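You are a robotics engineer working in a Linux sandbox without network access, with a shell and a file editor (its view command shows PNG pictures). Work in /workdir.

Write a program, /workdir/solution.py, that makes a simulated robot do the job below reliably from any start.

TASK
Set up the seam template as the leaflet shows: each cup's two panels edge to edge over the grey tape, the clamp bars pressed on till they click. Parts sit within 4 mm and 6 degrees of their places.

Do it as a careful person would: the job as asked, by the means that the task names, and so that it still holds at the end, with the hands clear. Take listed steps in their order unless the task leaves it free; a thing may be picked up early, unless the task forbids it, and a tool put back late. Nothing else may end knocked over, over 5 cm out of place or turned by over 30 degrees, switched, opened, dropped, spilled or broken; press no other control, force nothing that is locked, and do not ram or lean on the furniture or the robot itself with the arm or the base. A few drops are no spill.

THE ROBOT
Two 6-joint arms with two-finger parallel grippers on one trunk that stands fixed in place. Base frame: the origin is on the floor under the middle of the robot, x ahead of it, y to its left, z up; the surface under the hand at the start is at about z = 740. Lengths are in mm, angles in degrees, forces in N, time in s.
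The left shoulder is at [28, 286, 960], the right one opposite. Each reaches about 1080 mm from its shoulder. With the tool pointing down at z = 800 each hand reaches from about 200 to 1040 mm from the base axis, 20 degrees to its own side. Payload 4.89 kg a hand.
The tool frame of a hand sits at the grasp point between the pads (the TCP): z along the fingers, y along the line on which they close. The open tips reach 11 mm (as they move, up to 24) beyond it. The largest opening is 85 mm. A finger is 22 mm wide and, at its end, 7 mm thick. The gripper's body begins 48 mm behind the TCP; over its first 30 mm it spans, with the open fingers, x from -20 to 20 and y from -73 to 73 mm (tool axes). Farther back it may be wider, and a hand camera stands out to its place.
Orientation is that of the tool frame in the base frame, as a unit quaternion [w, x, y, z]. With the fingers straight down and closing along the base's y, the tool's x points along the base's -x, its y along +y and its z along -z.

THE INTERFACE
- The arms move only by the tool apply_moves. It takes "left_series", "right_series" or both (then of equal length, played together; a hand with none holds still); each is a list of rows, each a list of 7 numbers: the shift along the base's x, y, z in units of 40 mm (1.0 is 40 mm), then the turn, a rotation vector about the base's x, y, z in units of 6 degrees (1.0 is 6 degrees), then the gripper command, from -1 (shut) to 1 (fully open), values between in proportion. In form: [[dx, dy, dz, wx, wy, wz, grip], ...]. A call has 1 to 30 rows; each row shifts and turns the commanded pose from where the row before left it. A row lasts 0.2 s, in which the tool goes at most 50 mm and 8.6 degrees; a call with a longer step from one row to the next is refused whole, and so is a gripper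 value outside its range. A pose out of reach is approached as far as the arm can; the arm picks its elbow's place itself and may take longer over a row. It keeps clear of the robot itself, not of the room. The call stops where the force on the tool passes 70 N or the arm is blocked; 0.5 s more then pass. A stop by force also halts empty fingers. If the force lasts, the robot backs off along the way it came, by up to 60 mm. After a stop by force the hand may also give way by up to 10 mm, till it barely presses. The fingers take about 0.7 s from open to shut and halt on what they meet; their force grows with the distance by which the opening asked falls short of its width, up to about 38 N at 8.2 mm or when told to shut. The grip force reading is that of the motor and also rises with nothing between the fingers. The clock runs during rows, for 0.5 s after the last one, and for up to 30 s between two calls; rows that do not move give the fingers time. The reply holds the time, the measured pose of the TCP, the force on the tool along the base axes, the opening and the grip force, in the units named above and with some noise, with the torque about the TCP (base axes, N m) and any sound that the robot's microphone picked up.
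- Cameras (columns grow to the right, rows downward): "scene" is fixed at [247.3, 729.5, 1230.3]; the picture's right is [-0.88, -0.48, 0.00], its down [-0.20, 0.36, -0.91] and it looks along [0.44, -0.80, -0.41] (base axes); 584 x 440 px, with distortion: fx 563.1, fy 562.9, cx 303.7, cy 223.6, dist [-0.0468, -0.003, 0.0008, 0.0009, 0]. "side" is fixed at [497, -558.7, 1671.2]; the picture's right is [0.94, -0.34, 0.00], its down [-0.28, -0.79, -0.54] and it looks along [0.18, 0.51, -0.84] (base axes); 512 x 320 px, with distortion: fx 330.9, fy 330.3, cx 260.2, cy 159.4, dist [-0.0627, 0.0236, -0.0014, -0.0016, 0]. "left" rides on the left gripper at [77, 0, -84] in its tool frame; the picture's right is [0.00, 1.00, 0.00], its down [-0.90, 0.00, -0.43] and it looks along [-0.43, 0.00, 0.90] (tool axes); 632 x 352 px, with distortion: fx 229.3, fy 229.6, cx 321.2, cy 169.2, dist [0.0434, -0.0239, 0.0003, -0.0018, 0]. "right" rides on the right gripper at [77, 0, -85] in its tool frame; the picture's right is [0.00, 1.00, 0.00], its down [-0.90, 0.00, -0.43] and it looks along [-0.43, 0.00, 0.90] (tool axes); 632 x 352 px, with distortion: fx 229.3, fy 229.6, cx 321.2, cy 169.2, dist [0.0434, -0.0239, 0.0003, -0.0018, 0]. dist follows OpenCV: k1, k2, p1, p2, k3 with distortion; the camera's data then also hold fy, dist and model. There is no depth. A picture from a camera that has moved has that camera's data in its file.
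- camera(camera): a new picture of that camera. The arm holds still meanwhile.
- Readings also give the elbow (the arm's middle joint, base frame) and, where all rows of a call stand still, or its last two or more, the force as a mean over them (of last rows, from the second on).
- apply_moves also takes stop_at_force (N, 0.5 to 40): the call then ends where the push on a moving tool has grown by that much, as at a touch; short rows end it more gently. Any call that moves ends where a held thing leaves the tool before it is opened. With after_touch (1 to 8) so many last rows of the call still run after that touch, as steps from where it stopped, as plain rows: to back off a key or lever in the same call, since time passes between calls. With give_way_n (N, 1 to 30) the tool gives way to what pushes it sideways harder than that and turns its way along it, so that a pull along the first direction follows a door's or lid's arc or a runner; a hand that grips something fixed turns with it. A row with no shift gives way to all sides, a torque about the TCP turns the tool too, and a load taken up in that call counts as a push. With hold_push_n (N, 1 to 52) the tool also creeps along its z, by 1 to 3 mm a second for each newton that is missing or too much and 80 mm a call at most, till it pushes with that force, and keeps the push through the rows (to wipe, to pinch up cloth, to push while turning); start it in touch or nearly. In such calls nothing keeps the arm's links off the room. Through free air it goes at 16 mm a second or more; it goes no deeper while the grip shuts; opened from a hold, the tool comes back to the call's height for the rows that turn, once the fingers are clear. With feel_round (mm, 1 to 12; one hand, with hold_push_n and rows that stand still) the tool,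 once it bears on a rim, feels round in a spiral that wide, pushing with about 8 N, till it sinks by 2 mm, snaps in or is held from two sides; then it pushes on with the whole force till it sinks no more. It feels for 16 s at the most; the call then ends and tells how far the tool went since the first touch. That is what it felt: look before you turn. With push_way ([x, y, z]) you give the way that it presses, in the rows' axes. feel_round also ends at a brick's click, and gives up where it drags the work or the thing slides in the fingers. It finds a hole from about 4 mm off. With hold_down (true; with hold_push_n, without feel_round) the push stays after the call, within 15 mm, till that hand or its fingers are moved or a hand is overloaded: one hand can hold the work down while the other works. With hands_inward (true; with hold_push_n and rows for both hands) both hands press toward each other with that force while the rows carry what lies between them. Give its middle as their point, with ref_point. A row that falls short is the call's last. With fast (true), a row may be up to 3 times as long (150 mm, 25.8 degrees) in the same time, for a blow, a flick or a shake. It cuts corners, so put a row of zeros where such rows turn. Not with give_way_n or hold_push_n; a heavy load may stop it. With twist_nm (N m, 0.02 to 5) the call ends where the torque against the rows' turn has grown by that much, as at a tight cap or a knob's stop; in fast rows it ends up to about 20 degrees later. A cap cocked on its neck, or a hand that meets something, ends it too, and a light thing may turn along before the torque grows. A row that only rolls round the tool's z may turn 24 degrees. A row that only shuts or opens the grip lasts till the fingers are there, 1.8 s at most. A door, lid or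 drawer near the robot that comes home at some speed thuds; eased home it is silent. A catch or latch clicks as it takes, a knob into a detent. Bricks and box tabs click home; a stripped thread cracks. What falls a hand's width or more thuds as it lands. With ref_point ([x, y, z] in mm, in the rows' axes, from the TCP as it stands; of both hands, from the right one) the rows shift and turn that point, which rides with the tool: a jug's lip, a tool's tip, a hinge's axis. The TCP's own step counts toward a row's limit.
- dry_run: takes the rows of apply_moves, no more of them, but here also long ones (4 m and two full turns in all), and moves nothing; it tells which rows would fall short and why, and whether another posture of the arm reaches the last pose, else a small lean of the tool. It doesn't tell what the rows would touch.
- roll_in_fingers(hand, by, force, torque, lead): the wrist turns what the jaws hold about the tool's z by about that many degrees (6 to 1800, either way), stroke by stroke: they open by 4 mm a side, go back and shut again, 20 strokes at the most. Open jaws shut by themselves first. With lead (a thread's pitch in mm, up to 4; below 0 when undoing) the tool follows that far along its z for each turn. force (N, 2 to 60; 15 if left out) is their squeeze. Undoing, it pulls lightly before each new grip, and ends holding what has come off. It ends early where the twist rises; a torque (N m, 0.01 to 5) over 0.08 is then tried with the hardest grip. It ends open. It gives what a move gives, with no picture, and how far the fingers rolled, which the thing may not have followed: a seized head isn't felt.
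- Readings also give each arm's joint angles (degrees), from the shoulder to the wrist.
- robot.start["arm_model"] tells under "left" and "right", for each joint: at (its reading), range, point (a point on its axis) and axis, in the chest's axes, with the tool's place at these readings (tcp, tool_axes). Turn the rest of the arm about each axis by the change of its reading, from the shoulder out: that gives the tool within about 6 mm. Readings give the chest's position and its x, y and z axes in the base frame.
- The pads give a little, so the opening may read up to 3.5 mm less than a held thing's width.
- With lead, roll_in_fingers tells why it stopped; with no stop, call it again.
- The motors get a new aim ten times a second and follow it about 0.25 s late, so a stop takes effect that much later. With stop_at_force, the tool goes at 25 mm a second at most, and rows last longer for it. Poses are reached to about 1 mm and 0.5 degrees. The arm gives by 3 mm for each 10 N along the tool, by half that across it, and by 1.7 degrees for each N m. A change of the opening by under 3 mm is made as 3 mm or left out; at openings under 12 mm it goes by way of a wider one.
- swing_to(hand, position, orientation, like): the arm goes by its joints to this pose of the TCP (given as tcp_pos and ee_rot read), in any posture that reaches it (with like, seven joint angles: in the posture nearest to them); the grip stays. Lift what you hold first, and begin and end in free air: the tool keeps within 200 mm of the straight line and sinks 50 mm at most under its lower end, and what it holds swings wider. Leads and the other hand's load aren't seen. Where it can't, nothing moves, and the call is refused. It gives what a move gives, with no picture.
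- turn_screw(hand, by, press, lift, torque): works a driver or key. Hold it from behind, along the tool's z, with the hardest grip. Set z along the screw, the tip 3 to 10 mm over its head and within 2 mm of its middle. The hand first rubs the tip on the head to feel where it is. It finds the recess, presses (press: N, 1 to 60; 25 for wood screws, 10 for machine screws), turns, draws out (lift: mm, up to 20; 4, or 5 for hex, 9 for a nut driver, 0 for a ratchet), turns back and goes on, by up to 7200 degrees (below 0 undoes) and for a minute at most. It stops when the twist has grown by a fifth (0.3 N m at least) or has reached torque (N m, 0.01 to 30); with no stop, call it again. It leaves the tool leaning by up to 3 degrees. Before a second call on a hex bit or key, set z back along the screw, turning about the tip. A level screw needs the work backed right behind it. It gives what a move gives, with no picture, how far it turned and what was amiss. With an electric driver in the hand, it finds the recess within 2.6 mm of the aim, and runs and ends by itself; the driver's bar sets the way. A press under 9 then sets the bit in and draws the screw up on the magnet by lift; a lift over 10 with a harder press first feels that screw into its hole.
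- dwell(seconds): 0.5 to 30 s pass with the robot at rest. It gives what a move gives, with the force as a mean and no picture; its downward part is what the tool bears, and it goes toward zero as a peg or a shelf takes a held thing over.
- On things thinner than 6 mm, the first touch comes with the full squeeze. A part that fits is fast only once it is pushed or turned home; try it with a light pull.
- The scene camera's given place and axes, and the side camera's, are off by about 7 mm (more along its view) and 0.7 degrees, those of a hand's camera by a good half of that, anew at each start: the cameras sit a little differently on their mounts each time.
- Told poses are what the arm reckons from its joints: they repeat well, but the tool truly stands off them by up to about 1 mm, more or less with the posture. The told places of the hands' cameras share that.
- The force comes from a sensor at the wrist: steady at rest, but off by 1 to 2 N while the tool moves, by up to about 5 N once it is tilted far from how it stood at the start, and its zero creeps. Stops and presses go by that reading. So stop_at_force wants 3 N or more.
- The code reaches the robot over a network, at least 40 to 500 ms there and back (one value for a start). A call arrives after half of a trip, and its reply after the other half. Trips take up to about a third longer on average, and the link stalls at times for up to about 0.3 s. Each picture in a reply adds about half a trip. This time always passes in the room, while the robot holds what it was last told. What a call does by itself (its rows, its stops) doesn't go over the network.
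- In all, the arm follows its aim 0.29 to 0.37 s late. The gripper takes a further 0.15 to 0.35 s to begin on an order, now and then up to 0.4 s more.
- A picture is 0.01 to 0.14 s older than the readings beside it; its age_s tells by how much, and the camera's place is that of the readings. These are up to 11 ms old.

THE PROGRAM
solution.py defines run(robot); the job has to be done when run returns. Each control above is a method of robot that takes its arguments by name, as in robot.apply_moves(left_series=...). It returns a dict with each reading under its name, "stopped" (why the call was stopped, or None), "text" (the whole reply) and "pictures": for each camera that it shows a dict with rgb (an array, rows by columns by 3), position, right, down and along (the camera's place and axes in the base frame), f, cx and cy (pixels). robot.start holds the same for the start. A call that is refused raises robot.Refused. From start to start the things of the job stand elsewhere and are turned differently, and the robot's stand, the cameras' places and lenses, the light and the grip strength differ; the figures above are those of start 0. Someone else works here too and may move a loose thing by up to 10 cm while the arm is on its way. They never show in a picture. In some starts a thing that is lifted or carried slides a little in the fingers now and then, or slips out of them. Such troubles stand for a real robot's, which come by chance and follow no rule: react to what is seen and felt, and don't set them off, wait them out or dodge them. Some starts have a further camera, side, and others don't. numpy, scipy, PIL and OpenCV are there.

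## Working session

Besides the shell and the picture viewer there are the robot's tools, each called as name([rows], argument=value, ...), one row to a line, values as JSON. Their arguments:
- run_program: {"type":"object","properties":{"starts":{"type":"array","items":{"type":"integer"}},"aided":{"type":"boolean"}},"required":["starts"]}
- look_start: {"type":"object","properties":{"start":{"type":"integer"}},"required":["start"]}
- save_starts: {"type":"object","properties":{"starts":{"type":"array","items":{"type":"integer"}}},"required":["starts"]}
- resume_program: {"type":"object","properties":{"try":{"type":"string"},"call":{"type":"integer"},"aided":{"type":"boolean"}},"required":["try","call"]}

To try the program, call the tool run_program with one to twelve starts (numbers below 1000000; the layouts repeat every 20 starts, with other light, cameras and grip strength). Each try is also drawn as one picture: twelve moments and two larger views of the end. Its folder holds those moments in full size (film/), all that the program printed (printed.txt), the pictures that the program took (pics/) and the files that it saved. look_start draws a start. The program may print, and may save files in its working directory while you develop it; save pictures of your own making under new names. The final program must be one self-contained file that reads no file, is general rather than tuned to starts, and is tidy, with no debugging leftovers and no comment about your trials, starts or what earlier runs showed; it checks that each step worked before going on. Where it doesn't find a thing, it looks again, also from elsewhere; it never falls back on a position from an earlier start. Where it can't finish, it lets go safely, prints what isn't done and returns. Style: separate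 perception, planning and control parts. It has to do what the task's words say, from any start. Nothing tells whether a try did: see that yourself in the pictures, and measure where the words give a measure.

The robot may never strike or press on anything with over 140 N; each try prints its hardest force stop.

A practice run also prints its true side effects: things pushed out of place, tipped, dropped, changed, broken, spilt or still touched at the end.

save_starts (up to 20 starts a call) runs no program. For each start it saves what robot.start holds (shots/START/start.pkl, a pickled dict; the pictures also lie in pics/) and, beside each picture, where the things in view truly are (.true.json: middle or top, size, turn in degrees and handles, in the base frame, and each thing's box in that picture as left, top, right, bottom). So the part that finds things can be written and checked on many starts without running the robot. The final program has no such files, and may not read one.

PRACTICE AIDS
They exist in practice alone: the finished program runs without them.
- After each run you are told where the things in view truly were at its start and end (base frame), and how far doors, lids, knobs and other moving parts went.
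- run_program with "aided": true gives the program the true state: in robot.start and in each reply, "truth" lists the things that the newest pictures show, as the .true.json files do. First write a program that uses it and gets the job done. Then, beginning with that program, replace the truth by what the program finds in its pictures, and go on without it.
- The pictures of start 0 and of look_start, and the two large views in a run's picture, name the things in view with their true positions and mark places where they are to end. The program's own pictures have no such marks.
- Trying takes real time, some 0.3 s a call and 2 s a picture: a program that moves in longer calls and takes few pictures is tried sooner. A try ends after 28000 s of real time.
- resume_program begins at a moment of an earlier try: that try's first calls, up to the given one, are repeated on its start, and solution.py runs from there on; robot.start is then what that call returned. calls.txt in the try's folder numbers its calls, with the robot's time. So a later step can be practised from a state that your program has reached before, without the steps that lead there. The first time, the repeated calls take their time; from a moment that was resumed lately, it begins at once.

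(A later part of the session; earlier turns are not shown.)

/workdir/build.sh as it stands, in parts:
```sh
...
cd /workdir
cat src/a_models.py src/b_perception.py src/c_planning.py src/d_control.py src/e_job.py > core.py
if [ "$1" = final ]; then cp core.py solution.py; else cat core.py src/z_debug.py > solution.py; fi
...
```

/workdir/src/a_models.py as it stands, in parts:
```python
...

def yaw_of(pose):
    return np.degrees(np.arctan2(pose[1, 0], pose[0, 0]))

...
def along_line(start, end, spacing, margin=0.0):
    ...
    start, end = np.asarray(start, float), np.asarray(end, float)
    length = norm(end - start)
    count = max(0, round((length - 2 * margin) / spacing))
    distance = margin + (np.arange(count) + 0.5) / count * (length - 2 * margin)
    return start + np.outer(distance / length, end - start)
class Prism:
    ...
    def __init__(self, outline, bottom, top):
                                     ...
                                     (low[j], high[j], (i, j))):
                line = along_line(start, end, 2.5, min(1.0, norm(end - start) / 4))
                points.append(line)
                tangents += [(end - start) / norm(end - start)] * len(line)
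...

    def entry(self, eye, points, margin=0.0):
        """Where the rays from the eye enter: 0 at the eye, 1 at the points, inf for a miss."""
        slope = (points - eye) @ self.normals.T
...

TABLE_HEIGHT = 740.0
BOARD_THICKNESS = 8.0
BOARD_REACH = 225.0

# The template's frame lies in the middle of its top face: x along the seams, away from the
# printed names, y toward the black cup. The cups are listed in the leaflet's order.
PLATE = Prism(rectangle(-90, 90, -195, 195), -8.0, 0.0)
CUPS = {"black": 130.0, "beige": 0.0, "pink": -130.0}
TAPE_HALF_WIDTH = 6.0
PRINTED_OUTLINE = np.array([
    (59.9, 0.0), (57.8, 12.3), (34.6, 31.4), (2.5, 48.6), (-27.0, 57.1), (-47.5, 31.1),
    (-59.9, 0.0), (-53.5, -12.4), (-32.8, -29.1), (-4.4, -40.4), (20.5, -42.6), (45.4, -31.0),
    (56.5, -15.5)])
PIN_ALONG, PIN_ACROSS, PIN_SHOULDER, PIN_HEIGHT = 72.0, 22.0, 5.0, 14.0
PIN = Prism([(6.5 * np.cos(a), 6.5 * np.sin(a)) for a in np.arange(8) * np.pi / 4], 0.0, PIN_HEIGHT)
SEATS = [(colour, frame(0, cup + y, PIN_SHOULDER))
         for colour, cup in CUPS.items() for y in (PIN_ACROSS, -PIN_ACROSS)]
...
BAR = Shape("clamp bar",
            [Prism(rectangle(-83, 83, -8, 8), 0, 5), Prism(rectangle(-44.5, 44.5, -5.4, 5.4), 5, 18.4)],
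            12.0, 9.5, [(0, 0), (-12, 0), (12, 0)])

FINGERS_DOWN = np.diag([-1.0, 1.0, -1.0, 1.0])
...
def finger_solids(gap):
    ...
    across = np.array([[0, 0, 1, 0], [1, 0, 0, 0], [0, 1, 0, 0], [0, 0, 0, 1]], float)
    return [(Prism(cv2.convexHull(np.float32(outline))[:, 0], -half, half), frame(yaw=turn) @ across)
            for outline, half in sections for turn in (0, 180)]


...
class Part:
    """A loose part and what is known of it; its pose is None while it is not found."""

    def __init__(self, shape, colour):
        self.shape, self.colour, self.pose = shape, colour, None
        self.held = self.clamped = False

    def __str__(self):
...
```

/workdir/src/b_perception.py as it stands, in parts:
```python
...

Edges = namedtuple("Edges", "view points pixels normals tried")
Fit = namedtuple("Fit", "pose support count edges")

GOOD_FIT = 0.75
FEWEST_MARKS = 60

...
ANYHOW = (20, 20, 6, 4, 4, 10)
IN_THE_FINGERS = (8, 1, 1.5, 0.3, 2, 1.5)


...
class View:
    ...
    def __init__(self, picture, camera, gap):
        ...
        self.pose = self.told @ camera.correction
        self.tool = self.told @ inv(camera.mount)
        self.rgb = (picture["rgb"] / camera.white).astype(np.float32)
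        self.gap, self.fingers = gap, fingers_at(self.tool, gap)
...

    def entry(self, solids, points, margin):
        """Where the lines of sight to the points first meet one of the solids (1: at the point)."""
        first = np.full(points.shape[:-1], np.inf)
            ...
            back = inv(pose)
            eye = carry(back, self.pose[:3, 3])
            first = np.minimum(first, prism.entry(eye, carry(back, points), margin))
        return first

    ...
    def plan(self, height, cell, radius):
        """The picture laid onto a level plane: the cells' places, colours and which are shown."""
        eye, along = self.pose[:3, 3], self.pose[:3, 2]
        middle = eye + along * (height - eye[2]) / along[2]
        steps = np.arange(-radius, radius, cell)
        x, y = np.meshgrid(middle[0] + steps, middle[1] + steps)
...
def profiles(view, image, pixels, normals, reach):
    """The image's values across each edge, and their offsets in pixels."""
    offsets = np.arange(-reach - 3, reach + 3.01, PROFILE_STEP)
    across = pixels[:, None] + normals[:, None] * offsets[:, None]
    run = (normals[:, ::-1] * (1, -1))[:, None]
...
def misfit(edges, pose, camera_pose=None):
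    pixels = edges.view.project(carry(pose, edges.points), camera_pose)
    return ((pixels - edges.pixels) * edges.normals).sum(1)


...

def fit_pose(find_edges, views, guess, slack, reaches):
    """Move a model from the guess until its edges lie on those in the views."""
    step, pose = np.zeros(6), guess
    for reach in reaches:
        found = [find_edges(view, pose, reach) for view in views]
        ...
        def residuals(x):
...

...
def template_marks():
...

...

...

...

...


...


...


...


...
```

View /workdir/tmp/a.png

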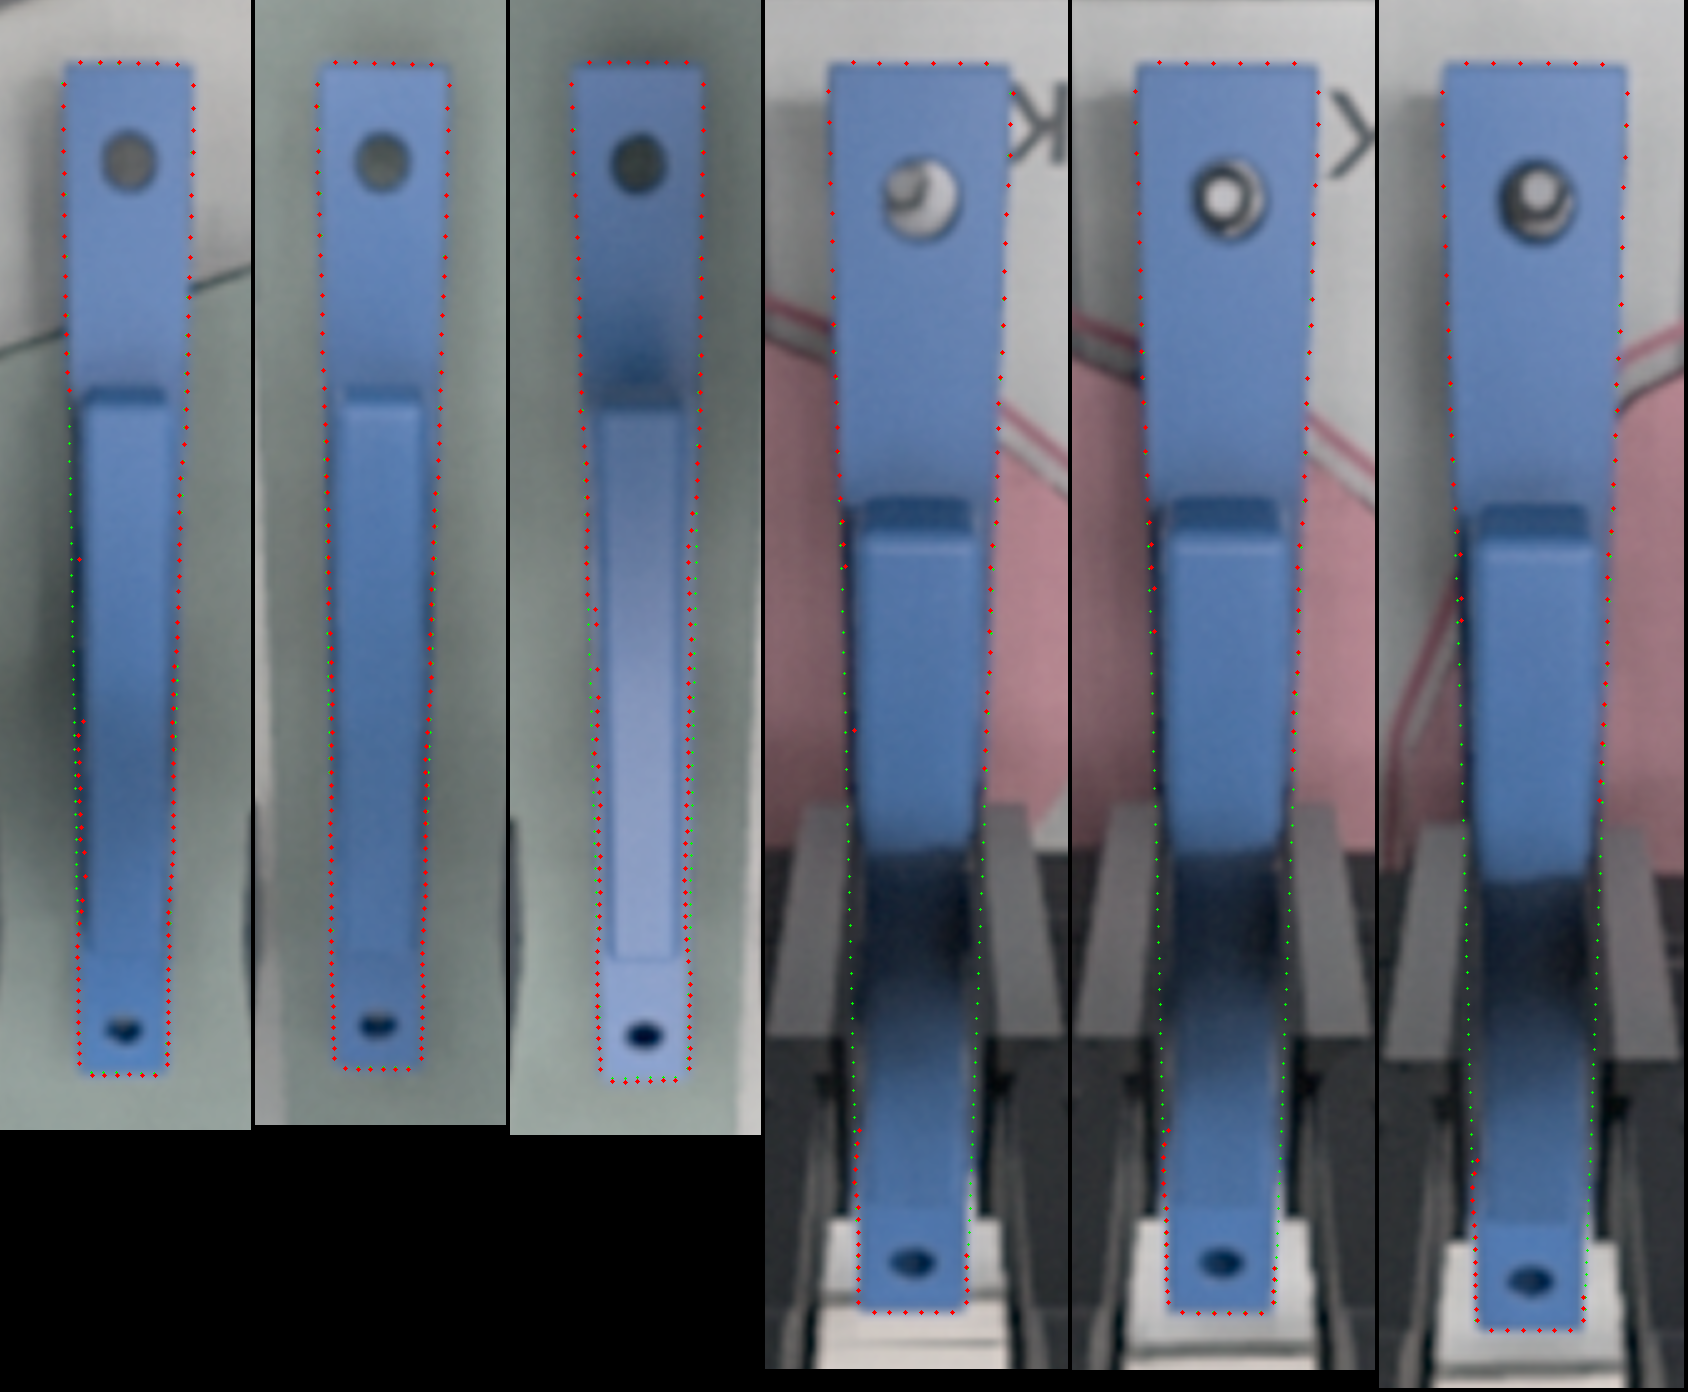

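```bash
cd /workdir && cp -r src src_v1 && python - <<'E'
import re
def sub(path, old, new, count=1):
    s=open(path).read()
    assert s.count(old)>=1, (path, old[:60])
    open(path,'w').write(s.replace(old,new) if count==0 else s.replace(old,new,count))
A='src/a_models.py'; B='src/b_perception.py'
# ---- models
sub(A,'''                line = along_line(start, end, 2.5, min(1.0, norm(end - start) / 4))
''','''                length = norm(end - start)
                line = along_line(start, end, 1.5 if 12 < length < 20 else 2.5, min(1, length / 4))
''')
sub(A,'''TABLE_HEIGHT = 740.0
BOARD_THICKNESS = 8.0
BOARD_REACH = 225.0

''','''TABLE_HEIGHT = 740.0

''')
sub(A,'''PLATE = Prism(rectangle(-90, 90, -195, 195), -8.0, 0.0)
''','''PLATE = Prism(rectangle(-90, 90, -195, 195), -8.0, 0.0)
BOARD = Prism(rectangle(-225, 95, -430, 430), -16.0, -8.0)
''')
sub(A,'''PRINTED_OUTLINE = np.array([
    (59.9, 0.0), (57.8, 12.3), (34.6, 31.4), (2.5, 48.6), (-27.0, 57.1), (-47.5, 31.1),
    (-59.9, 0.0), (-53.5, -12.4), (-32.8, -29.1), (-4.4, -40.4), (20.5, -42.6), (45.4, -31.0),
    (56.5, -15.5)])
''','''PRINT_HALF_WIDTH = 0.8
PRINTED_CUP = Prism([(59.9, 0.0), (57.8, 12.3), (34.6, 31.4), (2.5, 48.6), (-27.0, 57.1),
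                     (-47.5, 31.1), (-59.9, 0.0), (-53.5, -12.4), (-32.8, -29.1), (-4.4, -40.4),
                     (20.5, -42.6), (45.4, -31.0), (56.5, -15.5)], -0.1, 0.0)
''')
sub(A,'''PIN = Prism([(6.5 * np.cos(a), 6.5 * np.sin(a)) for a in np.arange(8) * np.pi / 4], 0.0, PIN_HEIGHT)
''','''PIN = Prism([(6.5 * np.cos(a), 6.5 * np.sin(a)) for a in np.arange(8) * np.pi / 4], 0, PIN_HEIGHT)
''')
sub(A,'''    def entry(self, eye, points, margin=0.0):
''','''    def plan_distance(self, points):
        """The same, as seen from above."""
        return (points @ self.normals[:-2].T - self.offsets[:-2]).max(-1)

    def entry(self, eye, points, margin=0.0):
''')
sub(A,'''            [Prism(rectangle(-83, 83, -8, 8), 0, 5), Prism(rectangle(-44.5, 44.5, -5.4, 5.4), 5, 18.4)],
''','''            [Prism(rectangle(-83, 83, -8, 8), 0, 5),
             Prism(rectangle(-44.5, 44.5, -5.4, 5.4), 5, 18.4)],
''')
sub(A,'''    return [(Prism(cv2.convexHull(np.float32(outline))[:, 0], -half, half), frame(yaw=turn) @ across)
            for outline, half in sections for turn in (0, 180)]
''','''    prisms = [Prism(cv2.convexHull(np.float32(outline))[:, 0], -half, half)
              for outline, half in sections]
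    return [(prism, frame(yaw=turn) @ across) for prism in prisms for turn in (0, 180)]
''')
sub(A,'''    """A loose part and what is known of it; its pose is None while it is not found."""

    def __init__(self, shape, colour):
        self.shape, self.colour, self.pose = shape, colour, None
        self.held = self.clamped = False
''','''    """A loose part and what is known of it. Its pose is None while it is not found; `checked`
    tells that the pose comes from a close look meant for it."""

    def __init__(self, shape, colour):
        self.shape, self.colour, self.pose = shape, colour, None
        self.held = self.clamped = self.checked = False
''')
sub(A,'''def yaw_of(pose):
''','''def levelled(pose, height):
    return frame(pose[0, 3], pose[1, 3], height, yaw_of(pose))


def yaw_of(pose):
''')
# ---- perception
sub(B,'''Edges = namedtuple("Edges", "view points pixels normals tried")
''','''# Edges: points of a model, the pixels found for them, the outward normals there, how many points
# were tried, and by how many pixels each true edge may lie farther in than it was found.
Edges = namedtuple("Edges", "view points pixels normals tried give", defaults=[0.0])
''')
sub(B,'''GOOD_FIT = 0.75
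''','''GOOD_FIT, SURE_FIT = 0.75, 0.9
''')
sub(B,'''IN_THE_FINGERS = (8, 1, 1.5, 0.3, 2, 1.5)
''','''AS_GRIPPED = (1, 1, 0.12, 0.1, 0.8, 0.8)
SLID_IN_GRIP = (8, 1, 1.5, 0.3, 3, 1.5)
''')
sub(B,'''    def entry(self, solids, points, margin):
''','''    def ground(self, pixels, height):
        """The places on a level plane that these pixels show."""
        f, cx, cy = (self.picture[name] for name in ("f", "cx", "cy"))
        lens = np.array([[f, 0, cx], [0, self.picture.get("fy", f), cy], [0, 0, 1]], float)
        dist = np.array(self.picture.get("dist", np.zeros(5)), float)
        flat = cv2.undistortPoints(pixels[:, None], lens, dist)[:, 0]
        rays = np.c_[flat, np.ones(len(flat))] @ self.pose[:3, :3].T
        return self.eye + rays * (height - self.eye[2]) / rays[:, 2:]

    def entry(self, solids, points, margin):
''')
sub(B,'''        self.tool = self.told @ inv(camera.mount)
''','''        self.eye = self.pose[:3, 3]
        self.tool = self.told @ inv(camera.mount)
''')
sub(B,'''            eye = carry(back, self.pose[:3, 3])
            first = np.minimum(first, prism.entry(eye, carry(back, points), margin))
''','''            entry = prism.entry(carry(back, self.eye), carry(back, points), margin)
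            first = np.minimum(first, entry)
''')
sub(B,'''        eye, along = self.pose[:3, 3], self.pose[:3, 2]
        middle = eye + along * (height - eye[2]) / along[2]
''','''        along = self.pose[:3, 2]
        middle = self.eye + along * (height - self.eye[2]) / along[2]
''')
sub(B,'''    offsets = np.arange(-reach - 3, reach + 3.01, PROFILE_STEP)
''','''    offsets = np.arange(-reach - 5, reach + 3.01, PROFILE_STEP)
''')
sub(B,'''    return ((pixels - edges.pixels) * edges.normals).sum(1)
''','''    outward = ((pixels - edges.pixels) * edges.normals).sum(1)
    return outward - np.clip(outward, -edges.give, 0)
''')
sub(B,'''def fit_pose(find_edges, views, guess, slack, reaches):
    """Move a model from the guess until its edges lie on those in the views."""
    step, pose = np.zeros(6), guess
''','''def fit_pose(find_edges, views, guess, slack, reaches, pivot=None):
    """Move a model from the guess until its edges lie on those in the views. The slack counts
    along the axes of the pivot, which is the guess itself unless given."""
    pivot = guess if pivot is None else pivot
    rest = inv(pivot) @ guess
    step, pose = np.zeros(6), guess
''')
sub(B,'''            return np.concatenate([misfit(edges, guess @ small_move(x)) for edges in found])

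        step = solve(residuals, step, slack, 0.6 * reach)
        pose = guess @ small_move(step)
''','''            return np.concatenate([misfit(edges, pivot @ small_move(x) @ rest) for edges in found])

        step = solve(residuals, step, slack, 0.6 * reach)
        pose = pivot @ small_move(step) @ rest
''')
sub(B,"outline = PRINTED_OUTLINE + (0, cup)","outline = PRINTED_CUP.outline + (0, cup)")
sub(B,'''    fit = fit_template([view], frame(*fit.pose[:2, 3], guess[2, 3], yaw_of(fit.pose)), solids, slack)
''','''    fit = fit_template([view], levelled(fit.pose, guess[2, 3]), solids, slack)
''')
sub(B,'''    places = carry(fit.pose @ spot, [(x, y, 0) for x in range(-16, 17, 2) for y in range(-12, 13, 2)])
''','''    places = carry(fit.pose @ spot, list(product(range(-16, 17, 2), range(-12, 13, 2), [0])))
''')
sub(B,'''    first = fits[0].pose
    guess = frame(first[0, 3], first[1, 3], height, yaw_of(first))
''','''    guess = levelled(fits[0].pose, height)
''')
s=open(B).read()
i=s.index("# ---- Panels and bars")
s=s[:i]+'''# ---- Panels and bars ------------------------------------------------------------------

# For each colour: a mix of red, green and blue that falls at a part's edge, the least that it
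# is inside the edge, the most that it is outside, whether the sides look like the top, and by
# how many pixels blur makes the part look larger.
EdgeRule = namedtuple("EdgeRule", "mix inside outside with_sides swell")
EDGE_RULES = {"black": EdgeRule((-1 / 3, -1 / 3, -1 / 3), -0.28, 0.0, True, -0.25),
              "beige": EdgeRule((1, 0, -1), 0.14, 1.0, False, 0.15),
              "pink": EdgeRule((1, -1, 0), 0.13, 1.0, False, 0.15),
              "blue": EdgeRule((-0.5, -0.5, 1), 0.06, 0.07, True, 0.15)}


def colour_mask(rgb, colour):
    """Which of these white-balanced colours are the named one."""
    red, green, blue = np.moveaxis(np.maximum(rgb, 0) + 0.02, -1, 0)
    if colour == "blue":
        return (blue > 1.45 * red) & (blue > 1.2 * green) & (blue > red + 0.1)
    if colour == "pink":
        return (red > 0.3) & (red > 1.22 * green) & (blue > 0.94 * green)
    if colour == "beige":
        return (red > 0.3) & (red > 1.06 * green) & (blue < 0.9 * green)
    return (green < 0.32) & (2 * green < red + blue + 0.012) & (np.abs(blue - red) < 0.07)


def face_shares(view, scene, part, pose):
    """The share of the part's top that the view shows, and the share of that with its colour."""
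    prism = part.shape.prisms[-1]
    middle = prism.corners.mean(0)
    places = carry(pose, np.vstack([middle + k * (prism.points - middle) for k in (0.3, 0.65)]))
    seen = view.shows(places) & (view.entry(scene.solids(part), places, 0.0) > 1)
    if not seen.any():
        return 0.0, 0.0
    colours = view.sample(cv2.blur(view.rgb, (3, 3)), view.project(places[seen]))
    return seen.mean(), colour_mask(colours, part.colour).mean()


@lru_cache(maxsize=None)
def top_face(prism):
    return Prism(prism.outline, prism.top - 0.1, prism.top)


def silhouette(prisms, eye):
    """The edge points that plainly bound these prisms as seen from the eye: places, tangents
    and outward directions."""
    rims = []
    for prism in prisms:
        rim = prism.rim(eye)
        outer = np.ones(len(rim[0]), bool)
        for other in prisms:
            if other is not prism:
                outer &= np.isinf(other.entry(eye, rim[0], 3.0))
        rims.append([column[outer] for column in rim])
    return [np.vstack(column) for column in zip(*rims)]


def give_at_print(view, scene, part, pixels):
    """A panel blends with the printed outline of its colour, so that an edge found there may
    truly lie as far in as the line's inner side. Give that distance in pixels."""
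    if part.shape is BAR:
        return np.zeros(len(pixels))
    cup = scene.template @ frame(y=CUPS[part.colour])
    places = view.ground(pixels, cup[2, 3])
    half_band = PRINT_HALF_WIDTH + 0.7
    beyond = PRINTED_CUP.plan_distance(carry(inv(cup), places))
    scale = view.picture["f"] / norm(places - view.eye, axis=1)
    return np.where(np.abs(beyond) < half_band, beyond + half_band, 0.0) * scale


def fit_part(views, scene, part, guess, slack, reaches=(6, 3, 1.5), pivot=None):
    """Fit a part's outline, leaving out where other parts hide it or look like it."""
    rule = EDGE_RULES[part.colour]
    prisms = part.shape.prisms if rule.with_sides else [top_face(part.shape.prisms[0])]
    solids, alike = scene.solids(part), scene.solids(part, part.colour)
    images = {view: view.rgb @ np.float32(rule.mix) for view in views}

    def find_edges(view, pose, reach):
        points, tangents, outward = silhouette(prisms, carry(inv(pose), view.eye))
        places = carry(pose, points)
        free = view.shows(places) & (view.entry(solids, places, 0.0) > 0.995)
        free &= np.isinf(view.entry(alike, places, 2.0))
        if not free.any():
            return Edges(view, points[free], np.zeros((0, 2)), np.zeros((0, 2)), 0)
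        pixels, normals = picture_normals(view, pose, points[free], tangents[free], outward[free])
        values, offsets = profiles(view, images[view], pixels, normals, reach)
        level = slope(values, 0.7, 0)
        deep, inside, outside = (np.roll(level, round(by / PROFILE_STEP), 1) for by in (4, 2.5, -2.5))
        likely = (np.minimum(deep, inside) > rule.inside) & (outside < rule.outside)
        shift, found = nearest_peaks(-slope(values, 0.7), likely, offsets, reach, 0.015)
        pixels = pixels + normals * (shift[:, None] - rule.swell)
        give = give_at_print(view, scene, part, pixels)
        return Edges(view, points[free][found], pixels[found], normals[found], free.sum(),
                     give[found])

    fit = fit_pose(find_edges, views, guess, slack, reaches, pivot)
    if fit.count < 25 or face_shares(views[0], scene, part, fit.pose)[1] < 0.6:
        return fit._replace(support=0.0)
    return fit


def search_part(view, scene, part):
    """Guesses of the part's pose from a view, the likeliest first, leaving out the known parts."""
    cell, height = 2.0, scene.template[2, 3] + (BOARD.top if part.shape is BAR else PLATE.top)
    places, rgb, shown = view.plan(height + 5, cell, min(1.6 * (view.eye[2] - height), 420))
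    marked = colour_mask(rgb, part.colour) & shown
    shown[marked] = np.isinf(view.entry(scene.solids(part), places[marked], 3.0))
    evidence = np.float32(np.where(marked, 1, -1) * shown)
    prism = part.shape.prisms[0]
    size = 2 * int(np.abs(prism.outline).max() / cell + 8) + 1

    @lru_cache(maxsize=None)
    def draw(yaw):
        inside = draw_outline(np.zeros((size, size), np.float32), prism.outline, yaw, cell, 1.0)
        ring = cv2.dilate(inside, np.ones((11, 11))) - cv2.dilate(inside, np.ones((3, 3)))
        return 0.5 * (inside / inside.sum() - ring / ring.sum())

    yaws = range(0, 180, 4) if part.shape is BAR else range(0, 360, 5)
    for _ in range(3):
        if (evidence > 0).sum() * cell ** 2 < 0.4 * cv2.contourArea(np.float32(prism.outline)):
            return
        score, at, yaw = best_match(evidence, draw, yaws)
        if score < 0.45:
            return
        guess = frame(*places[at][:2], height, yaw)
        yield guess
        evidence[prism.plan_distance(carry(inv(guess), places)) < 3] = 0


# ---- The scene ------------------------------------------------------------------------


class Scene:
    """What is known of the template and the loose parts, brought up to date by each view."""

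    def __init__(self):
        self.template = None
        self.pairs = {colour: (Part(WIDE, colour), Part(SLIM, colour)) for colour in CUPS}
        self.bars = [Part(BAR, "blue") for _ in SEATS]
        self.parts = [panel for pair in self.pairs.values() for panel in pair] + self.bars

    def others(self, part=None):
        return [other for other in self.parts if other.pose is not None and other is not part]

    def solids(self, but=None, colour=None):
        """The solids of the known parts but one, of any colour or of the given one."""
        return [solid for part in self.others(but) if colour in (None, part.colour)
                for solid in part.solids()]

    def on_template(self, part):
        """The part's pose in the template's frame."""
        return inv(self.template) @ part.pose

    def is_over(self, prism, place):
        return prism.plan_distance(carry(inv(self.template), place)) <= 0

    def update(self, view):
        self.track_template(view)
        doubtful = {part: part.pose for part in self.others() if not self.track(view, part)}
        for part in doubtful:
            part.pose, part.clamped, part.checked = None, False, False
        fruitless = set()
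        for part in self.parts:
            kind = part.shape.name, part.colour
            if part.pose is None and kind not in fruitless and not self.search(view, part):
                fruitless.add(kind)
        for part, pose in doubtful.items():
            if part.pose is None and face_shares(view, self, part, pose)[1] > 0.7:
                part.pose = pose

    def track_template(self, view):
        """Refit the template; what lies on it goes along."""
        fit = refind_template(view, self.template, self.solids(), ON_A_LEVEL)
        if fit is None:
            return
        pose = levelled(fit.pose, self.template[2, 3])
        for part in self.others():
            if not part.held and self.is_over(PLATE, part.middle()):
                part.pose = pose @ self.on_template(part)
        self.template = pose

    def track(self, view, part):
        """Follow a part that has shifted a little. False if the view speaks against its place.
        From afar or aslant only its colour is looked for."""
        if part.held:
            return True
        seen, coloured = face_shares(view, self, part, part.pose)
        if seen < 0.65:
            return True
        sight = view.eye - part.middle()
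        if part.clamped or norm(sight) > 280 or sight[2] < norm(sight[:2]):
            return coloured > 0.45
        fit = fit_part([view], self, part, part.pose, ON_A_LEVEL)
        if fit.support < GOOD_FIT:
            fit = self.locate([view], part, part.pose)
        if fit.support >= GOOD_FIT and not is_near(fit.pose, part.pose, 3.0, 3.0):
            part.pose, part.checked = fit.pose, False
        return fit.support >= GOOD_FIT

    def search(self, view, part):
        for guess in search_part(view, self, part):
            fit = self.locate([view], part, guess)
            if fit.support >= GOOD_FIT and view.shows(part.corners(fit.pose)).mean() >= 0.7:
                part.pose, part.checked = fit.pose, False
                return True
        return False

    def levels_for(self, part, pose):
        """The heights at which the part may rest about there, the likeliest first. Beside the
        plate, the panels are kept on risers as high as the plate."""
        place = part.middle(pose)
        if not self.is_over(BOARD, place):
            levels = BOARD.bottom, BOARD.top
        elif self.is_over(PLATE, place):
            levels = PLATE.top, PIN_SHOULDER
        else:
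            levels = (BOARD.top, PLATE.top) if part.shape is BAR else (PLATE.top, BOARD.top)
        return self.template[2, 3] + np.array(levels)

    def locate(self, views, part, guess):
        """Fit a part: level on the likeliest surface, unless it fits much better otherwise."""
        best, reaches = None, (9, 6, 4, 2.5, 1.5)
        sight = part.middle(guess) - views[0].eye
        for level in self.levels_for(part, guess):
            start = frame(*sight * (level - guess[2, 3]) / sight[2]) @ guess
            fit = fit_part(views, self, part, levelled(start, level), ON_A_LEVEL, reaches)
            if best is None or fit.support > best.support + 0.06:
                best = fit
            if best.support >= SURE_FIT:
                return best
        free = fit_part(views, self, part, guess, ANYHOW, reaches)
        return free if free.support > best.support + 0.1 else best

    def locate_held(self, view, part):
        """Fit a part in the fingers, where it may have slid or swung; None if it isn't there."""
        pivot = view.tool @ frame(z=tip_reach(view.gap) - 3)
        best = fit_part([view], self, part, part.pose, AS_GRIPPED, (4, 2.5, 1.5), pivot)
        for slide, swing in sorted(product((0, -8, 8), (0, -9, 9, -18, 18)), key=norm):
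            if best.support >= SURE_FIT:
                break
            guess = pivot @ frame(x=slide, pitch=swing) @ inv(pivot) @ part.pose
            fit = fit_part([view], self, part, guess, SLID_IN_GRIP, (8, 5, 3, 1.5), pivot)
            if fit.support > best.support + 0.08:
                best = fit
        return best.pose if best.support >= GOOD_FIT else None
'''
open(B,'w').write(s)
C='src/c_planning.py'; E_='src/e_job.py'
sub(C,"-BOARD_THICKNESS","BOARD.top"); sub(C,"on_board = carry(spot, part.corners(np.eye(4)))[:, 0].min() > -BOARD_REACH + 5","on_board = BOARD.plan_distance(part.corners(spot)).max() < -5")
sub(E_,"TABLE_HEIGHT + 2 * BOARD_THICKNESS","TABLE_HEIGHT - BOARD.bottom")
E
./build.sh && cat > t8.py <<'E'
from off import *
L=load(9)
def err(e,p,pose):
    T=tposes(e,p.shape); 
    if not T: return ''
    c=p.middle(pose); t=min(T,key=lambda t:norm(p.middle(t)-c)); return str(np.round(c-p.middle(t),1))
import time
for n,e in L.items():
    if e['template'] is None or n<30: continue
    v=view(e); s=scene(e); s.track_template(v)
    for i,p in enumerate(s.parts):
        if p.pose is None: continue
        if p.held:
            continue
        sight=v.eye-p.middle()
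        if face_shares(v,s,p,p.pose)[0]<.65 or norm(sight)>280 or sight[2]<norm(sight[:2]): continue
        t0=time.time(); f=s.locate([v],p,p.pose); g=np.concatenate([E.give for E in f.edges])
        print(n,e['side'][0],i,p,ff(f.pose),'%.2f/%d give %d'%(f.support,f.count,(g>0).sum()),err(e,p,f.pose),'d%.0f'%norm(sight),'%.2fs'%(time.time()-t0))
E
python t8.py
```

```text
1480 core.py
33 l 0 black wide panel [795.4 197.4 755.8 | 0.2 t0.0] 1.00/114 give 0 [ 0.3 -0.1 -0.2] d175 0.08s
49 l 0 black wide panel [783.7 83.7 757.6 | -0.2 t3.1] 1.00/114 give 52 [-0.1  0.1  2.4] d166 0.14s
52 l 0 black wide panel [783.8 83.3 755.8 | -0.1 t0.0] 0.90/114 give 18 [-0.2 -0.2 -0.2] d201 0.08s
54 l 2 beige wide panel [794.7 297.7 755.8 | 0.1 t0.0] 1.00/112 give 0 [-0.4  0.2 -0.2] d174 0.05s
69 l 2 beige wide panel [787.1 -47.0 755.8 | -0.3 t0.0] 0.93/112 give 27 [ 0.2 -0.5 -0.2] d165 0.06s
73 r 3 beige slim panel [638.9 -343.2 755.8 | 0.0 t0.0] 1.00/114 give 0 [-1.   1.3 -0.2] d165 0.05s
73 r 11 clamp bar [596.8 -280.2 747.8 | 161.6 t0.0] 0.74/113 give 0 [-13.2   5.8  -0.2] d174 0.17s
80 r 2 beige wide panel [786.7 -45.8 755.8 | -0.5 t0.0] 1.00/78 give 25 [-0.1  0.7 -0.2] d159 0.03s
90 r 2 beige wide panel [786.6 -45.7 755.8 | -0.4 t0.0] 0.92/112 give 26 [-0.2  0.8 -0.2] d161 0.05s
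90 r 3 beige slim panel [785.5 -57.9 755.8 | 0.4 t0.0] 1.00/114 give 3 [-0.4  0.6 -0.2] d172 0.05s
92 r 0 black wide panel [783.5 85.1 755.8 | -0.6 t0.0] 0.85/86 give 20 [-0.2  1.6 -0.2] d223 0.10s
92 r 2 beige wide panel [783.9 -44.5 760.2 | -1.1 t3.0] 0.96/112 give 29 [-2.4  1.9  4.3] d181 0.14s
92 r 3 beige slim panel [785.9 -58.0 755.8 | 0.3 t0.0] 1.00/95 give 3 [-0.   0.5 -0.2] d206 0.04s
92 r 6 clamp bar [661.7 -139.3 747.8 | 90.0 t0.0] 0.64/50 give 0 [-0.3 10.7 -0.2] d220 0.09s
92 r 9 clamp bar [661.4 61.0 747.8 | 90.1 t0.0] 1.00/61 give 0 [-0.6  1.  -0.2] d178 0.04s
94 r 0 black wide panel [783.6 84.7 755.8 | -0.3 t0.0] 0.90/79 give 29 [-0.3  1.2 -0.2] d228 0.14s
94 r 2 beige wide panel [786.2 -45.8 755.8 | -0.4 t0.0] 0.76/92 give 6 [-0.6  0.6 -0.2] d216 0.13s
94 r 3 beige slim panel [785.8 -58.0 755.8 | 0.5 t0.0] 1.00/80 give 1 [-0.1  0.6 -0.2] d245 0.03s
94 r 6 clamp bar [661.5 -133.7 747.8 | 90.0 t0.0] 0.54/48 give 0 [-0.5 16.3 -0.2] d269 0.08s
94 r 9 clamp bar [661.3 61.0 747.8 | 90.1 t0.0] 1.00/71 give 0 [-0.7  1.  -0.2] d192 0.03s
97 r 2 beige wide panel [786.5 -45.8 755.8 | -0.4 t0.0] 0.90/112 give 25 [-0.4  0.7 -0.2] d181 0.03s
97 r 9 clamp bar [661.2 60.9 747.8 | 90.1 t0.0] 1.00/33 give 0 [-0.8  0.9 -0.2] d170 0.02s
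99 r 0 black wide panel [783.9 85.0 755.8 | -0.4 t0.0] 0.95/97 give 35 [ 0.1  1.5 -0.2] d224 0.03s
99 r 2 beige wide panel [786.4 -45.6 755.8 | -0.4 t0.0] 0.74/89 give 7 [-0.4  0.9 -0.2] d211 0.09s
99 r 3 beige slim panel [785.9 -57.8 755.8 | 0.4 t0.0] 1.00/89 give 1 [ 0.   0.7 -0.2] d232 0.03s
99 r 9 clamp bar [661.5 61.3 747.8 | 90.0 t0.0] 1.00/58 give 0 [-0.5  1.3 -0.2] d183 0.03s
117 r 2 beige wide panel [786.7 -46.2 755.8 | -0.5 t0.0] 0.89/112 give 23 [-0.1  1.2 -0.2] d170 0.14s
117 r 3 beige slim panel [785.8 -58.1 755.8 | 0.6 t0.0] 1.00/114 give 3 [ 0.   0.5 -0.2] d174 0.03s
119 r 2 beige wide panel [786.5 -46.1 755.8 | -0.5 t0.0] 0.84/112 give 16 [-0.3  1.3 -0.2] d179 0.10s
119 r 9 clamp bar [661.0 61.3 747.8 | 90.1 t0.0] 1.00/42 give 0 [-1.   1.3 -0.2] d180 0.03s
121 r 0 black wide panel [783.9 85.0 755.8 | -0.3 t0.0] 0.91/100 give 38 [ 0.   1.5 -0.2] d231 0.03s
121 r 2 beige wide panel [787.0 -47.2 752.9 | -0.7 t1.2] 0.87/89 give 2 [ 0.4  0.3 -3.5] d211 0.09s
121 r 3 beige slim panel [785.8 -57.8 755.8 | 0.6 t0.0] 1.00/88 give 1 [ 0.1  0.7 -0.2] d233 0.03s
121 r 9 clamp bar [661.3 61.2 747.8 | 90.0 t0.0] 1.00/72 give 0 [-0.7  1.2 -0.2] d194 0.03s
137 r 0 black wide panel [781.3 85.1 755.8 | -0.3 t0.0] 0.82/103 give 45 [-2.6  1.6 -0.2] d255 0.09s
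137 r 2 beige wide panel [788.6 -43.8 755.8 | 0.4 t0.0] 1.00/112 give 13 [-0.6  0.7 -0.2] d216 0.03s
137 r 3 beige slim panel [785.4 -58.6 755.8 | 0.3 t0.0] 0.99/114 give 2 [-0.4  0.9 -0.2] d227 0.03s
137 r 6 clamp bar [661.0 -148.0 741.8 | 90.0 t0.6] 0.78/50 give 0 [-1.1  1.9 -6.2] d239 0.09s
137 r 9 clamp bar [661.3 61.2 747.8 | 90.1 t0.0] 1.00/69 give 0 [-0.7  1.2 -0.2] d211 0.03s
148 r 2 beige wide panel [788.7 -42.2 755.8 | 0.3 t0.0] 1.00/66 give 2 [-0.4  1.3 -0.2] d170 0.05s
148 r 3 beige slim panel [786.3 -41.5 755.8 | 0.5 t0.0] 0.98/64 give 10 [-0.5  1.  -0.2] d170 0.05s
151 r 0 black wide panel [782.2 85.1 755.8 | -0.3 t0.0] 1.00/114 give 68 [-1.7  1.6 -0.2] d262 0.08s
151 r 2 beige wide panel [788.7 -42.8 755.8 | 0.2 t0.0] 1.00/63 give 1 [-0.4  0.8 -0.2] d212 0.08s
151 r 3 beige slim panel [786.1 -41.6 755.8 | 0.2 t0.0] 0.98/66 give 19 [-0.8  0.9 -0.2] d211 0.08s
155 l 4 pink wide panel [639.5 247.8 755.8 | 0.2 t0.0] 1.00/112 give 0 [-0.6  0.3 -0.2] d175 0.09s
169 l 4 pink wide panel [787.0 -176.8 755.8 | -0.2 t0.0] 0.90/112 give 24 [ 0.1 -0.3 -0.2] d164 0.04s
173 r 1 black slim panel [794.9 -393.2 755.8 | 0.2 t0.0] 1.00/113 give 0 [-0.   1.3 -0.2] d194 0.05s
173 r 5 pink slim panel [794.3 -293.1 755.8 | 0.0 t0.0] 1.00/114 give 0 [-0.7  1.4 -0.2] d165 0.05s
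176 r 1 black slim panel [794.5 -393.3 755.8 | 0.2 t0.0] 1.00/116 give 0 [-0.4  1.2 -0.2] d231 0.05s
176 r 4 pink wide panel [786.6 -176.3 755.8 | -0.3 t0.0] 0.99/112 give 10 [-0.3  0.2 -0.2] d248 0.05s
176 r 5 pink slim panel [794.1 -293.3 755.8 | 0.1 t0.0] 0.99/114 give 0 [-0.9  1.2 -0.2] d205 0.05s
178 r 3 beige slim panel [786.3 -42.4 755.8 | 0.6 t0.0] 1.00/27 give 0 [-0.5  0.1 -0.2] d211 0.04s
178 r 4 pink wide panel [786.3 -175.6 755.8 | -0.3 t0.0] 0.81/112 give 14 [-0.6  0.9 -0.2] d180 0.15s
178 r 6 clamp bar [661.0 -148.6 747.8 | 90.0 t0.0] 1.00/56 give 0 [-1.   1.4 -0.2] d178 0.05s
180 r 2 beige wide panel [788.5 -42.6 755.8 | 0.1 t0.0] 0.98/45 give 1 [-0.5  0.9 -0.2] d235 0.05s
180 r 3 beige slim panel [785.8 -41.7 755.8 | 0.5 t0.0] 0.94/62 give 12 [-1.   0.8 -0.2] d220 0.04s
180 r 4 pink wide panel [785.2 -174.0 760.8 | -0.7 t0.0] 0.77/92 give 20 [-1.5  2.5  4.8] d212 0.09s
180 r 6 clamp bar [661.2 -148.8 747.8 | 90.1 t0.0] 1.00/71 give 0 [-0.8  1.2 -0.2] d206 0.04s
180 r 9 clamp bar [660.8 62.7 747.8 | 90.1 t0.0] 1.00/37 give 0 [-1.2  2.7 -0.2] d260 0.04s
183 r 3 beige slim panel [786.2 -42.4 755.8 | 0.6 t0.0] 1.00/28 give 0 [-0.6  0.1 -0.2] d201 0.03s
183 r 4 pink wide panel [786.2 -175.8 755.8 | -0.3 t0.0] 0.79/112 give 13 [-0.7  0.6 -0.2] d181 0.10s
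183 r 6 clamp bar [661.2 -148.7 747.8 | 90.0 t0.0] 0.85/41 give 0 [-0.8  1.3 -0.2] d161 0.08s
185 r 2 beige wide panel [788.7 -42.7 755.8 | 0.3 t0.0] 1.00/47 give 1 [-0.4  0.8 -0.2] d223 0.04s
185 r 3 beige slim panel [785.9 -42.0 755.8 | 0.5 t0.0] 0.87/63 give 10 [-0.9  0.5 -0.2] d210 0.09s
185 r 4 pink wide panel [784.9 -173.9 760.8 | -0.7 t0.0] 0.77/88 give 17 [-1.8  2.6  4.8] d211 0.10s
185 r 6 clamp bar [661.3 -149.1 747.8 | 90.0 t0.0] 1.00/61 give 0 [-0.7  0.9 -0.2] d194 0.04s
185 r 9 clamp bar [661.2 62.5 747.8 | 90.0 t0.0] 1.00/37 give 0 [-0.8  2.5 -0.2] d242 0.03s
206 r 3 beige slim panel [785.6 -42.0 755.8 | 0.1 t0.0] 1.00/57 give 10 [-1.3  0.5 -0.2] d202 0.05s
206 r 4 pink wide panel [786.3 -175.3 755.8 | -0.0 t0.0] 0.91/112 give 25 [-0.7  1.2 -0.2] d169 0.05s
208 r 1 black slim panel [794.7 -393.4 755.8 | 0.1 t0.0] 1.00/113 give 0 [-0.3  1.1 -0.2] d197 0.05s
208 r 5 pink slim panel [794.0 -293.3 755.8 | 0.0 t0.0] 1.00/114 give 0 [-1.   1.2 -0.2] d166 0.05s
211 r 1 black slim panel [794.5 -393.2 755.8 | 0.1 t0.0] 1.00/116 give 0 [-0.5  1.3 -0.2] d231 0.04s
211 r 4 pink wide panel [786.6 -175.6 755.8 | -0.2 t0.0] 0.99/112 give 2 [-0.3  0.9 -0.2] d247 0.05s
211 r 5 pink slim panel [794.1 -293.2 755.8 | 0.1 t0.0] 0.99/114 give 0 [-0.9  1.3 -0.2] d204 0.05s
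213 r 3 beige slim panel [786.2 -42.5 755.8 | 0.4 t0.0] 1.00/27 give 0 [-0.7 -0.  -0.2] d211 0.04s
213 r 4 pink wide panel [786.2 -175.5 755.8 | -0.0 t0.0] 0.88/112 give 21 [-0.8  1.  -0.2] d181 0.13s
213 r 6 clamp bar [660.9 -148.7 747.8 | 90.0 t0.0] 0.93/57 give 0 [-1.1  1.3 -0.2] d178 0.05s
215 r 2 beige wide panel [788.6 -42.8 755.8 | 0.3 t0.0] 0.98/45 give 1 [-0.5  0.7 -0.2] d235 0.04s
215 r 3 beige slim panel [785.8 -42.1 755.8 | 0.5 t0.0] 0.98/62 give 11 [-1.   0.5 -0.2] d221 0.04s
215 r 4 pink wide panel [782.3 -172.5 764.3 | -1.8 t5.2] 0.97/93 give 28 [-3.6  3.8  8.5] d213 0.13s
215 r 6 clamp bar [661.2 -149.2 747.8 | 90.1 t0.0] 1.00/72 give 0 [-0.8  0.8 -0.2] d207 0.03s
215 r 9 clamp bar [660.8 62.4 747.8 | 90.1 t0.0] 1.00/37 give 0 [-1.2  2.4 -0.2] d260 0.03s
218 r 3 beige slim panel [786.1 -42.5 755.8 | 0.4 t0.0] 1.00/27 give 0 [-0.8  0.1 -0.2] d200 0.05s
218 r 4 pink wide panel [786.0 -175.4 755.8 | -0.1 t0.0] 0.90/112 give 24 [-1.   1.1 -0.2] d181 0.05s
218 r 6 clamp bar [661.1 -148.8 747.8 | 90.0 t0.0] 1.00/41 give 0 [-0.9  1.2 -0.2] d159 0.05s
220 r 2 beige wide panel [788.5 -42.7 755.8 | 0.4 t0.0] 1.00/47 give 1 [-0.7  0.8 -0.2] d224 0.05s
220 r 3 beige slim panel [785.6 -41.9 755.8 | 0.7 t0.0] 0.87/62 give 11 [-1.1  0.6 -0.2] d210 0.15s
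220 r 4 pink wide panel [784.7 -173.3 760.8 | -0.3 t0.0] 0.79/89 give 22 [-2.2  3.1  4.8] d211 0.16s
220 r 6 clamp bar [661.1 -149.0 747.8 | 90.0 t0.0] 1.00/46 give 0 [-0.9  1.  -0.2] d193 0.05s
220 r 9 clamp bar [660.8 62.7 747.8 | 90.2 t0.0] 1.00/37 give 0 [-1.2  2.7 -0.2] d243 0.05s
223 r 3 beige slim panel [786.1 -42.3 755.8 | 0.6 t0.0] 1.00/28 give 0 [-0.7  0.3 -0.2] d199 0.05s
223 r 4 pink wide panel [786.1 -175.3 755.8 | -0.1 t0.0] 0.89/112 give 23 [-0.9  1.2 -0.2] d180 0.11s
225 r 2 beige wide panel [788.6 -42.7 755.8 | 0.5 t0.0] 0.98/48 give 1 [-0.6  0.8 -0.2] d223 0.05s
225 r 3 beige slim panel [785.8 -41.9 755.8 | 0.7 t0.0] 0.87/63 give 11 [-1.   0.6 -0.2] d210 0.15s
225 r 4 pink wide panel [784.7 -173.4 760.8 | -0.5 t0.0] 0.82/88 give 22 [-2.1  3.   4.8] d211 0.14s
225 r 6 clamp bar [661.3 -149.0 747.8 | 90.0 t0.0] 1.00/47 give 0 [-0.7  1.  -0.2] d193 0.05s
225 r 9 clamp bar [661.0 62.5 747.8 | 90.1 t0.0] 0.00/24 give 0 [-1.   2.5 -0.2] d242 0.13s
228 r 3 beige slim panel [786.1 -42.1 755.8 | 0.5 t0.0] 1.00/27 give 0 [-0.7  0.5 -0.2] d200 0.05s
228 r 4 pink wide panel [786.2 -175.1 755.8 | -0.1 t0.0] 0.88/112 give 22 [-0.8  1.4 -0.2] d181 0.18s
230 r 2 beige wide panel [788.6 -42.7 755.8 | 0.4 t0.0] 0.98/48 give 1 [-0.5  0.8 -0.2] d223 0.03s
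230 r 3 beige slim panel [785.8 -41.8 755.8 | 0.4 t0.0] 0.87/63 give 11 [-1.1  0.7 -0.2] d210 0.13s
230 r 4 pink wide panel [784.8 -173.3 760.8 | -0.5 t0.0] 0.82/88 give 22 [-2.   3.1  4.8] d211 0.13s
230 r 6 clamp bar [661.3 -149.0 747.8 | 90.0 t0.0] 1.00/47 give 0 [-0.7  1.  -0.2] d193 0.04s
230 r 9 clamp bar [661.2 62.6 747.8 | 90.0 t0.0] 0.00/24 give 0 [-0.8  2.6 -0.2] d242 0.12s
234 r 2 beige wide panel [788.7 -42.7 755.8 | 0.2 t0.0] 0.98/58 give 1 [-0.4  0.8 -0.2] d255 0.05s
234 r 3 beige slim panel [785.4 -42.0 755.8 | 0.2 t0.0] 1.00/49 give 6 [-1.5  0.5 -0.2] d235 0.05s
234 r 4 pink wide panel [784.8 -174.8 758.5 | -0.3 t2.8] 0.97/112 give 35 [-1.9  1.6  3.2] d218 0.16s
234 r 6 clamp bar [661.3 -148.9 747.8 | 90.1 t0.0] 1.00/68 give 0 [-0.7  1.1 -0.2] d204 0.05s
236 r 1 black slim panel [795.0 -393.4 755.8 | 0.2 t0.0] 1.00/113 give 0 [ 0.   1.1 -0.2] d197 0.05s
236 r 5 pink slim panel [794.3 -293.3 755.8 | 0.1 t0.0] 1.00/114 give 0 [-0.7  1.2 -0.2] d165 0.06s
243 r 4 pink wide panel [786.6 -175.3 755.8 | -0.1 t0.0] 1.00/78 give 24 [-0.3  1.2 -0.2] d160 0.06s
251 r 3 beige slim panel [785.8 -42.0 755.8 | 0.1 t0.0] 1.00/57 give 10 [-1.1  0.5 -0.2] d202 0.05s
251 r 4 pink wide panel [786.5 -175.3 755.8 | -0.1 t0.0] 0.91/112 give 25 [-0.5  1.2 -0.2] d170 0.05s
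251 r 5 pink slim panel [784.9 -187.8 755.8 | 0.6 t0.0] 0.99/114 give 2 [-0.9  0.7 -0.2] d173 0.06s
262 r 3 beige slim panel [785.9 -42.0 755.8 | 0.2 t0.0] 1.00/59 give 10 [-1.   0.5 -0.2] d203 0.04s
262 r 4 pink wide panel [786.5 -173.4 755.8 | -0.1 t0.0] 1.00/65 give 11 [-0.4  1.1 -0.2] d170 0.05s
262 r 5 pink slim panel [786.2 -172.6 755.8 | 0.1 t0.0] 0.94/65 give 14 [-0.7  0.9 -0.2] d170 0.05s
264 r 8 clamp bar [577.9 -148.1 747.8 | 90.0 t0.0] 1.00/78 give 0 [-0.1  1.9 -0.2] d195 0.06s
264 r 11 clamp bar [609.6 -284.8 747.8 | 161.6 t0.0] 1.00/62 give 0 [-0.4  1.2 -0.2] d175 0.05s
271 r 3 beige slim panel [785.6 -42.0 755.8 | 0.3 t0.0] 1.00/59 give 10 [-1.3  0.5 -0.2] d188 0.05s
271 r 5 pink slim panel [786.4 -172.4 755.8 | 0.4 t0.0] 0.80/46 give 1 [-0.4  1.1 -0.2] d171 0.15s
274 r 3 beige slim panel [785.7 -41.9 755.8 | 0.2 t0.0] 1.00/59 give 9 [-1.2  0.6 -0.2] d182 0.05s
274 r 5 pink slim panel [786.5 -172.3 755.8 | 0.7 t0.0] 0.80/44 give 1 [-0.3  1.3 -0.2] d164 0.14s
281 r 6 clamp bar [666.0 -148.4 740.4 | 91.1 t1.8] 0.91/133 give 0 [ 4.   1.3 -7.7] d194 0.14s
281 r 8 clamp bar [577.5 -148.7 747.8 | 90.0 t0.0] 1.00/62 give 0 [-0.5  1.3 -0.2] d176 0.05s
283 r 6 clamp bar [662.2 -148.7 747.8 | 89.7 t0.0] 0.89/122 give 0 [ 0.2  1.3 -0.2] d195 0.16s
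283 r 8 clamp bar [577.7 -148.8 747.8 | 90.0 t0.0] 1.00/62 give 0 [-0.3  1.2 -0.2] d175 0.05s
290 r 11 clamp bar [784.6 -149.6 755.8 | -179.9 t0.0] 1.00/37 give 0 [-0.4  3.4 -5.2] d164 0.05s
293 r 11 clamp bar [784.6 -149.4 755.8 | 179.9 t0.0] 0.97/37 give 0 [-0.4  3.6 -5.2] d152 0.05s
300 r 11 clamp bar [784.6 -149.3 755.8 | 179.9 t0.0] 1.00/37 give 0 [-0.4  3.7 -5.2] d152 0.03s
311 l 0 black wide panel [784.0 83.5 757.3 | -0.2 t3.4] 0.99/114 give 51 [ 0.2 -0.1  2.3] d169 0.16s
311 l 2 beige wide panel [789.9 -43.6 755.8 | 0.7 t0.0] 0.98/53 give 23 [ 0.6 -0.  -0.2] d195 0.05s
315 r 2 beige wide panel [788.8 -42.4 755.8 | 0.3 t0.0] 1.00/64 give 1 [-0.3  1.2 -0.2] d171 0.05s
315 r 3 beige slim panel [786.3 -41.6 755.8 | 0.4 t0.0] 0.98/66 give 10 [-0.5  0.9 -0.2] d170 0.04s
315 r 11 clamp bar [785.2 -152.1 760.8 | -179.5 t0.0] 1.00/113 give 0 [ 0.2  0.9 -0.2] d191 0.11s
317 r 3 beige slim panel [785.8 -42.2 755.8 | 0.1 t0.0] 1.00/57 give 11 [-1.2  0.3 -0.2] d203 0.08s
317 r 8 clamp bar [785.0 -196.1 760.8 | -0.3 t0.0] 1.00/67 give 0 [ 0.   0.9 -0.2] d161 0.10s
317 r 11 clamp bar [785.0 -151.4 760.8 | -179.6 t0.0] 0.97/67 give 0 [ 0.   1.6 -0.2] d160 0.10s
```

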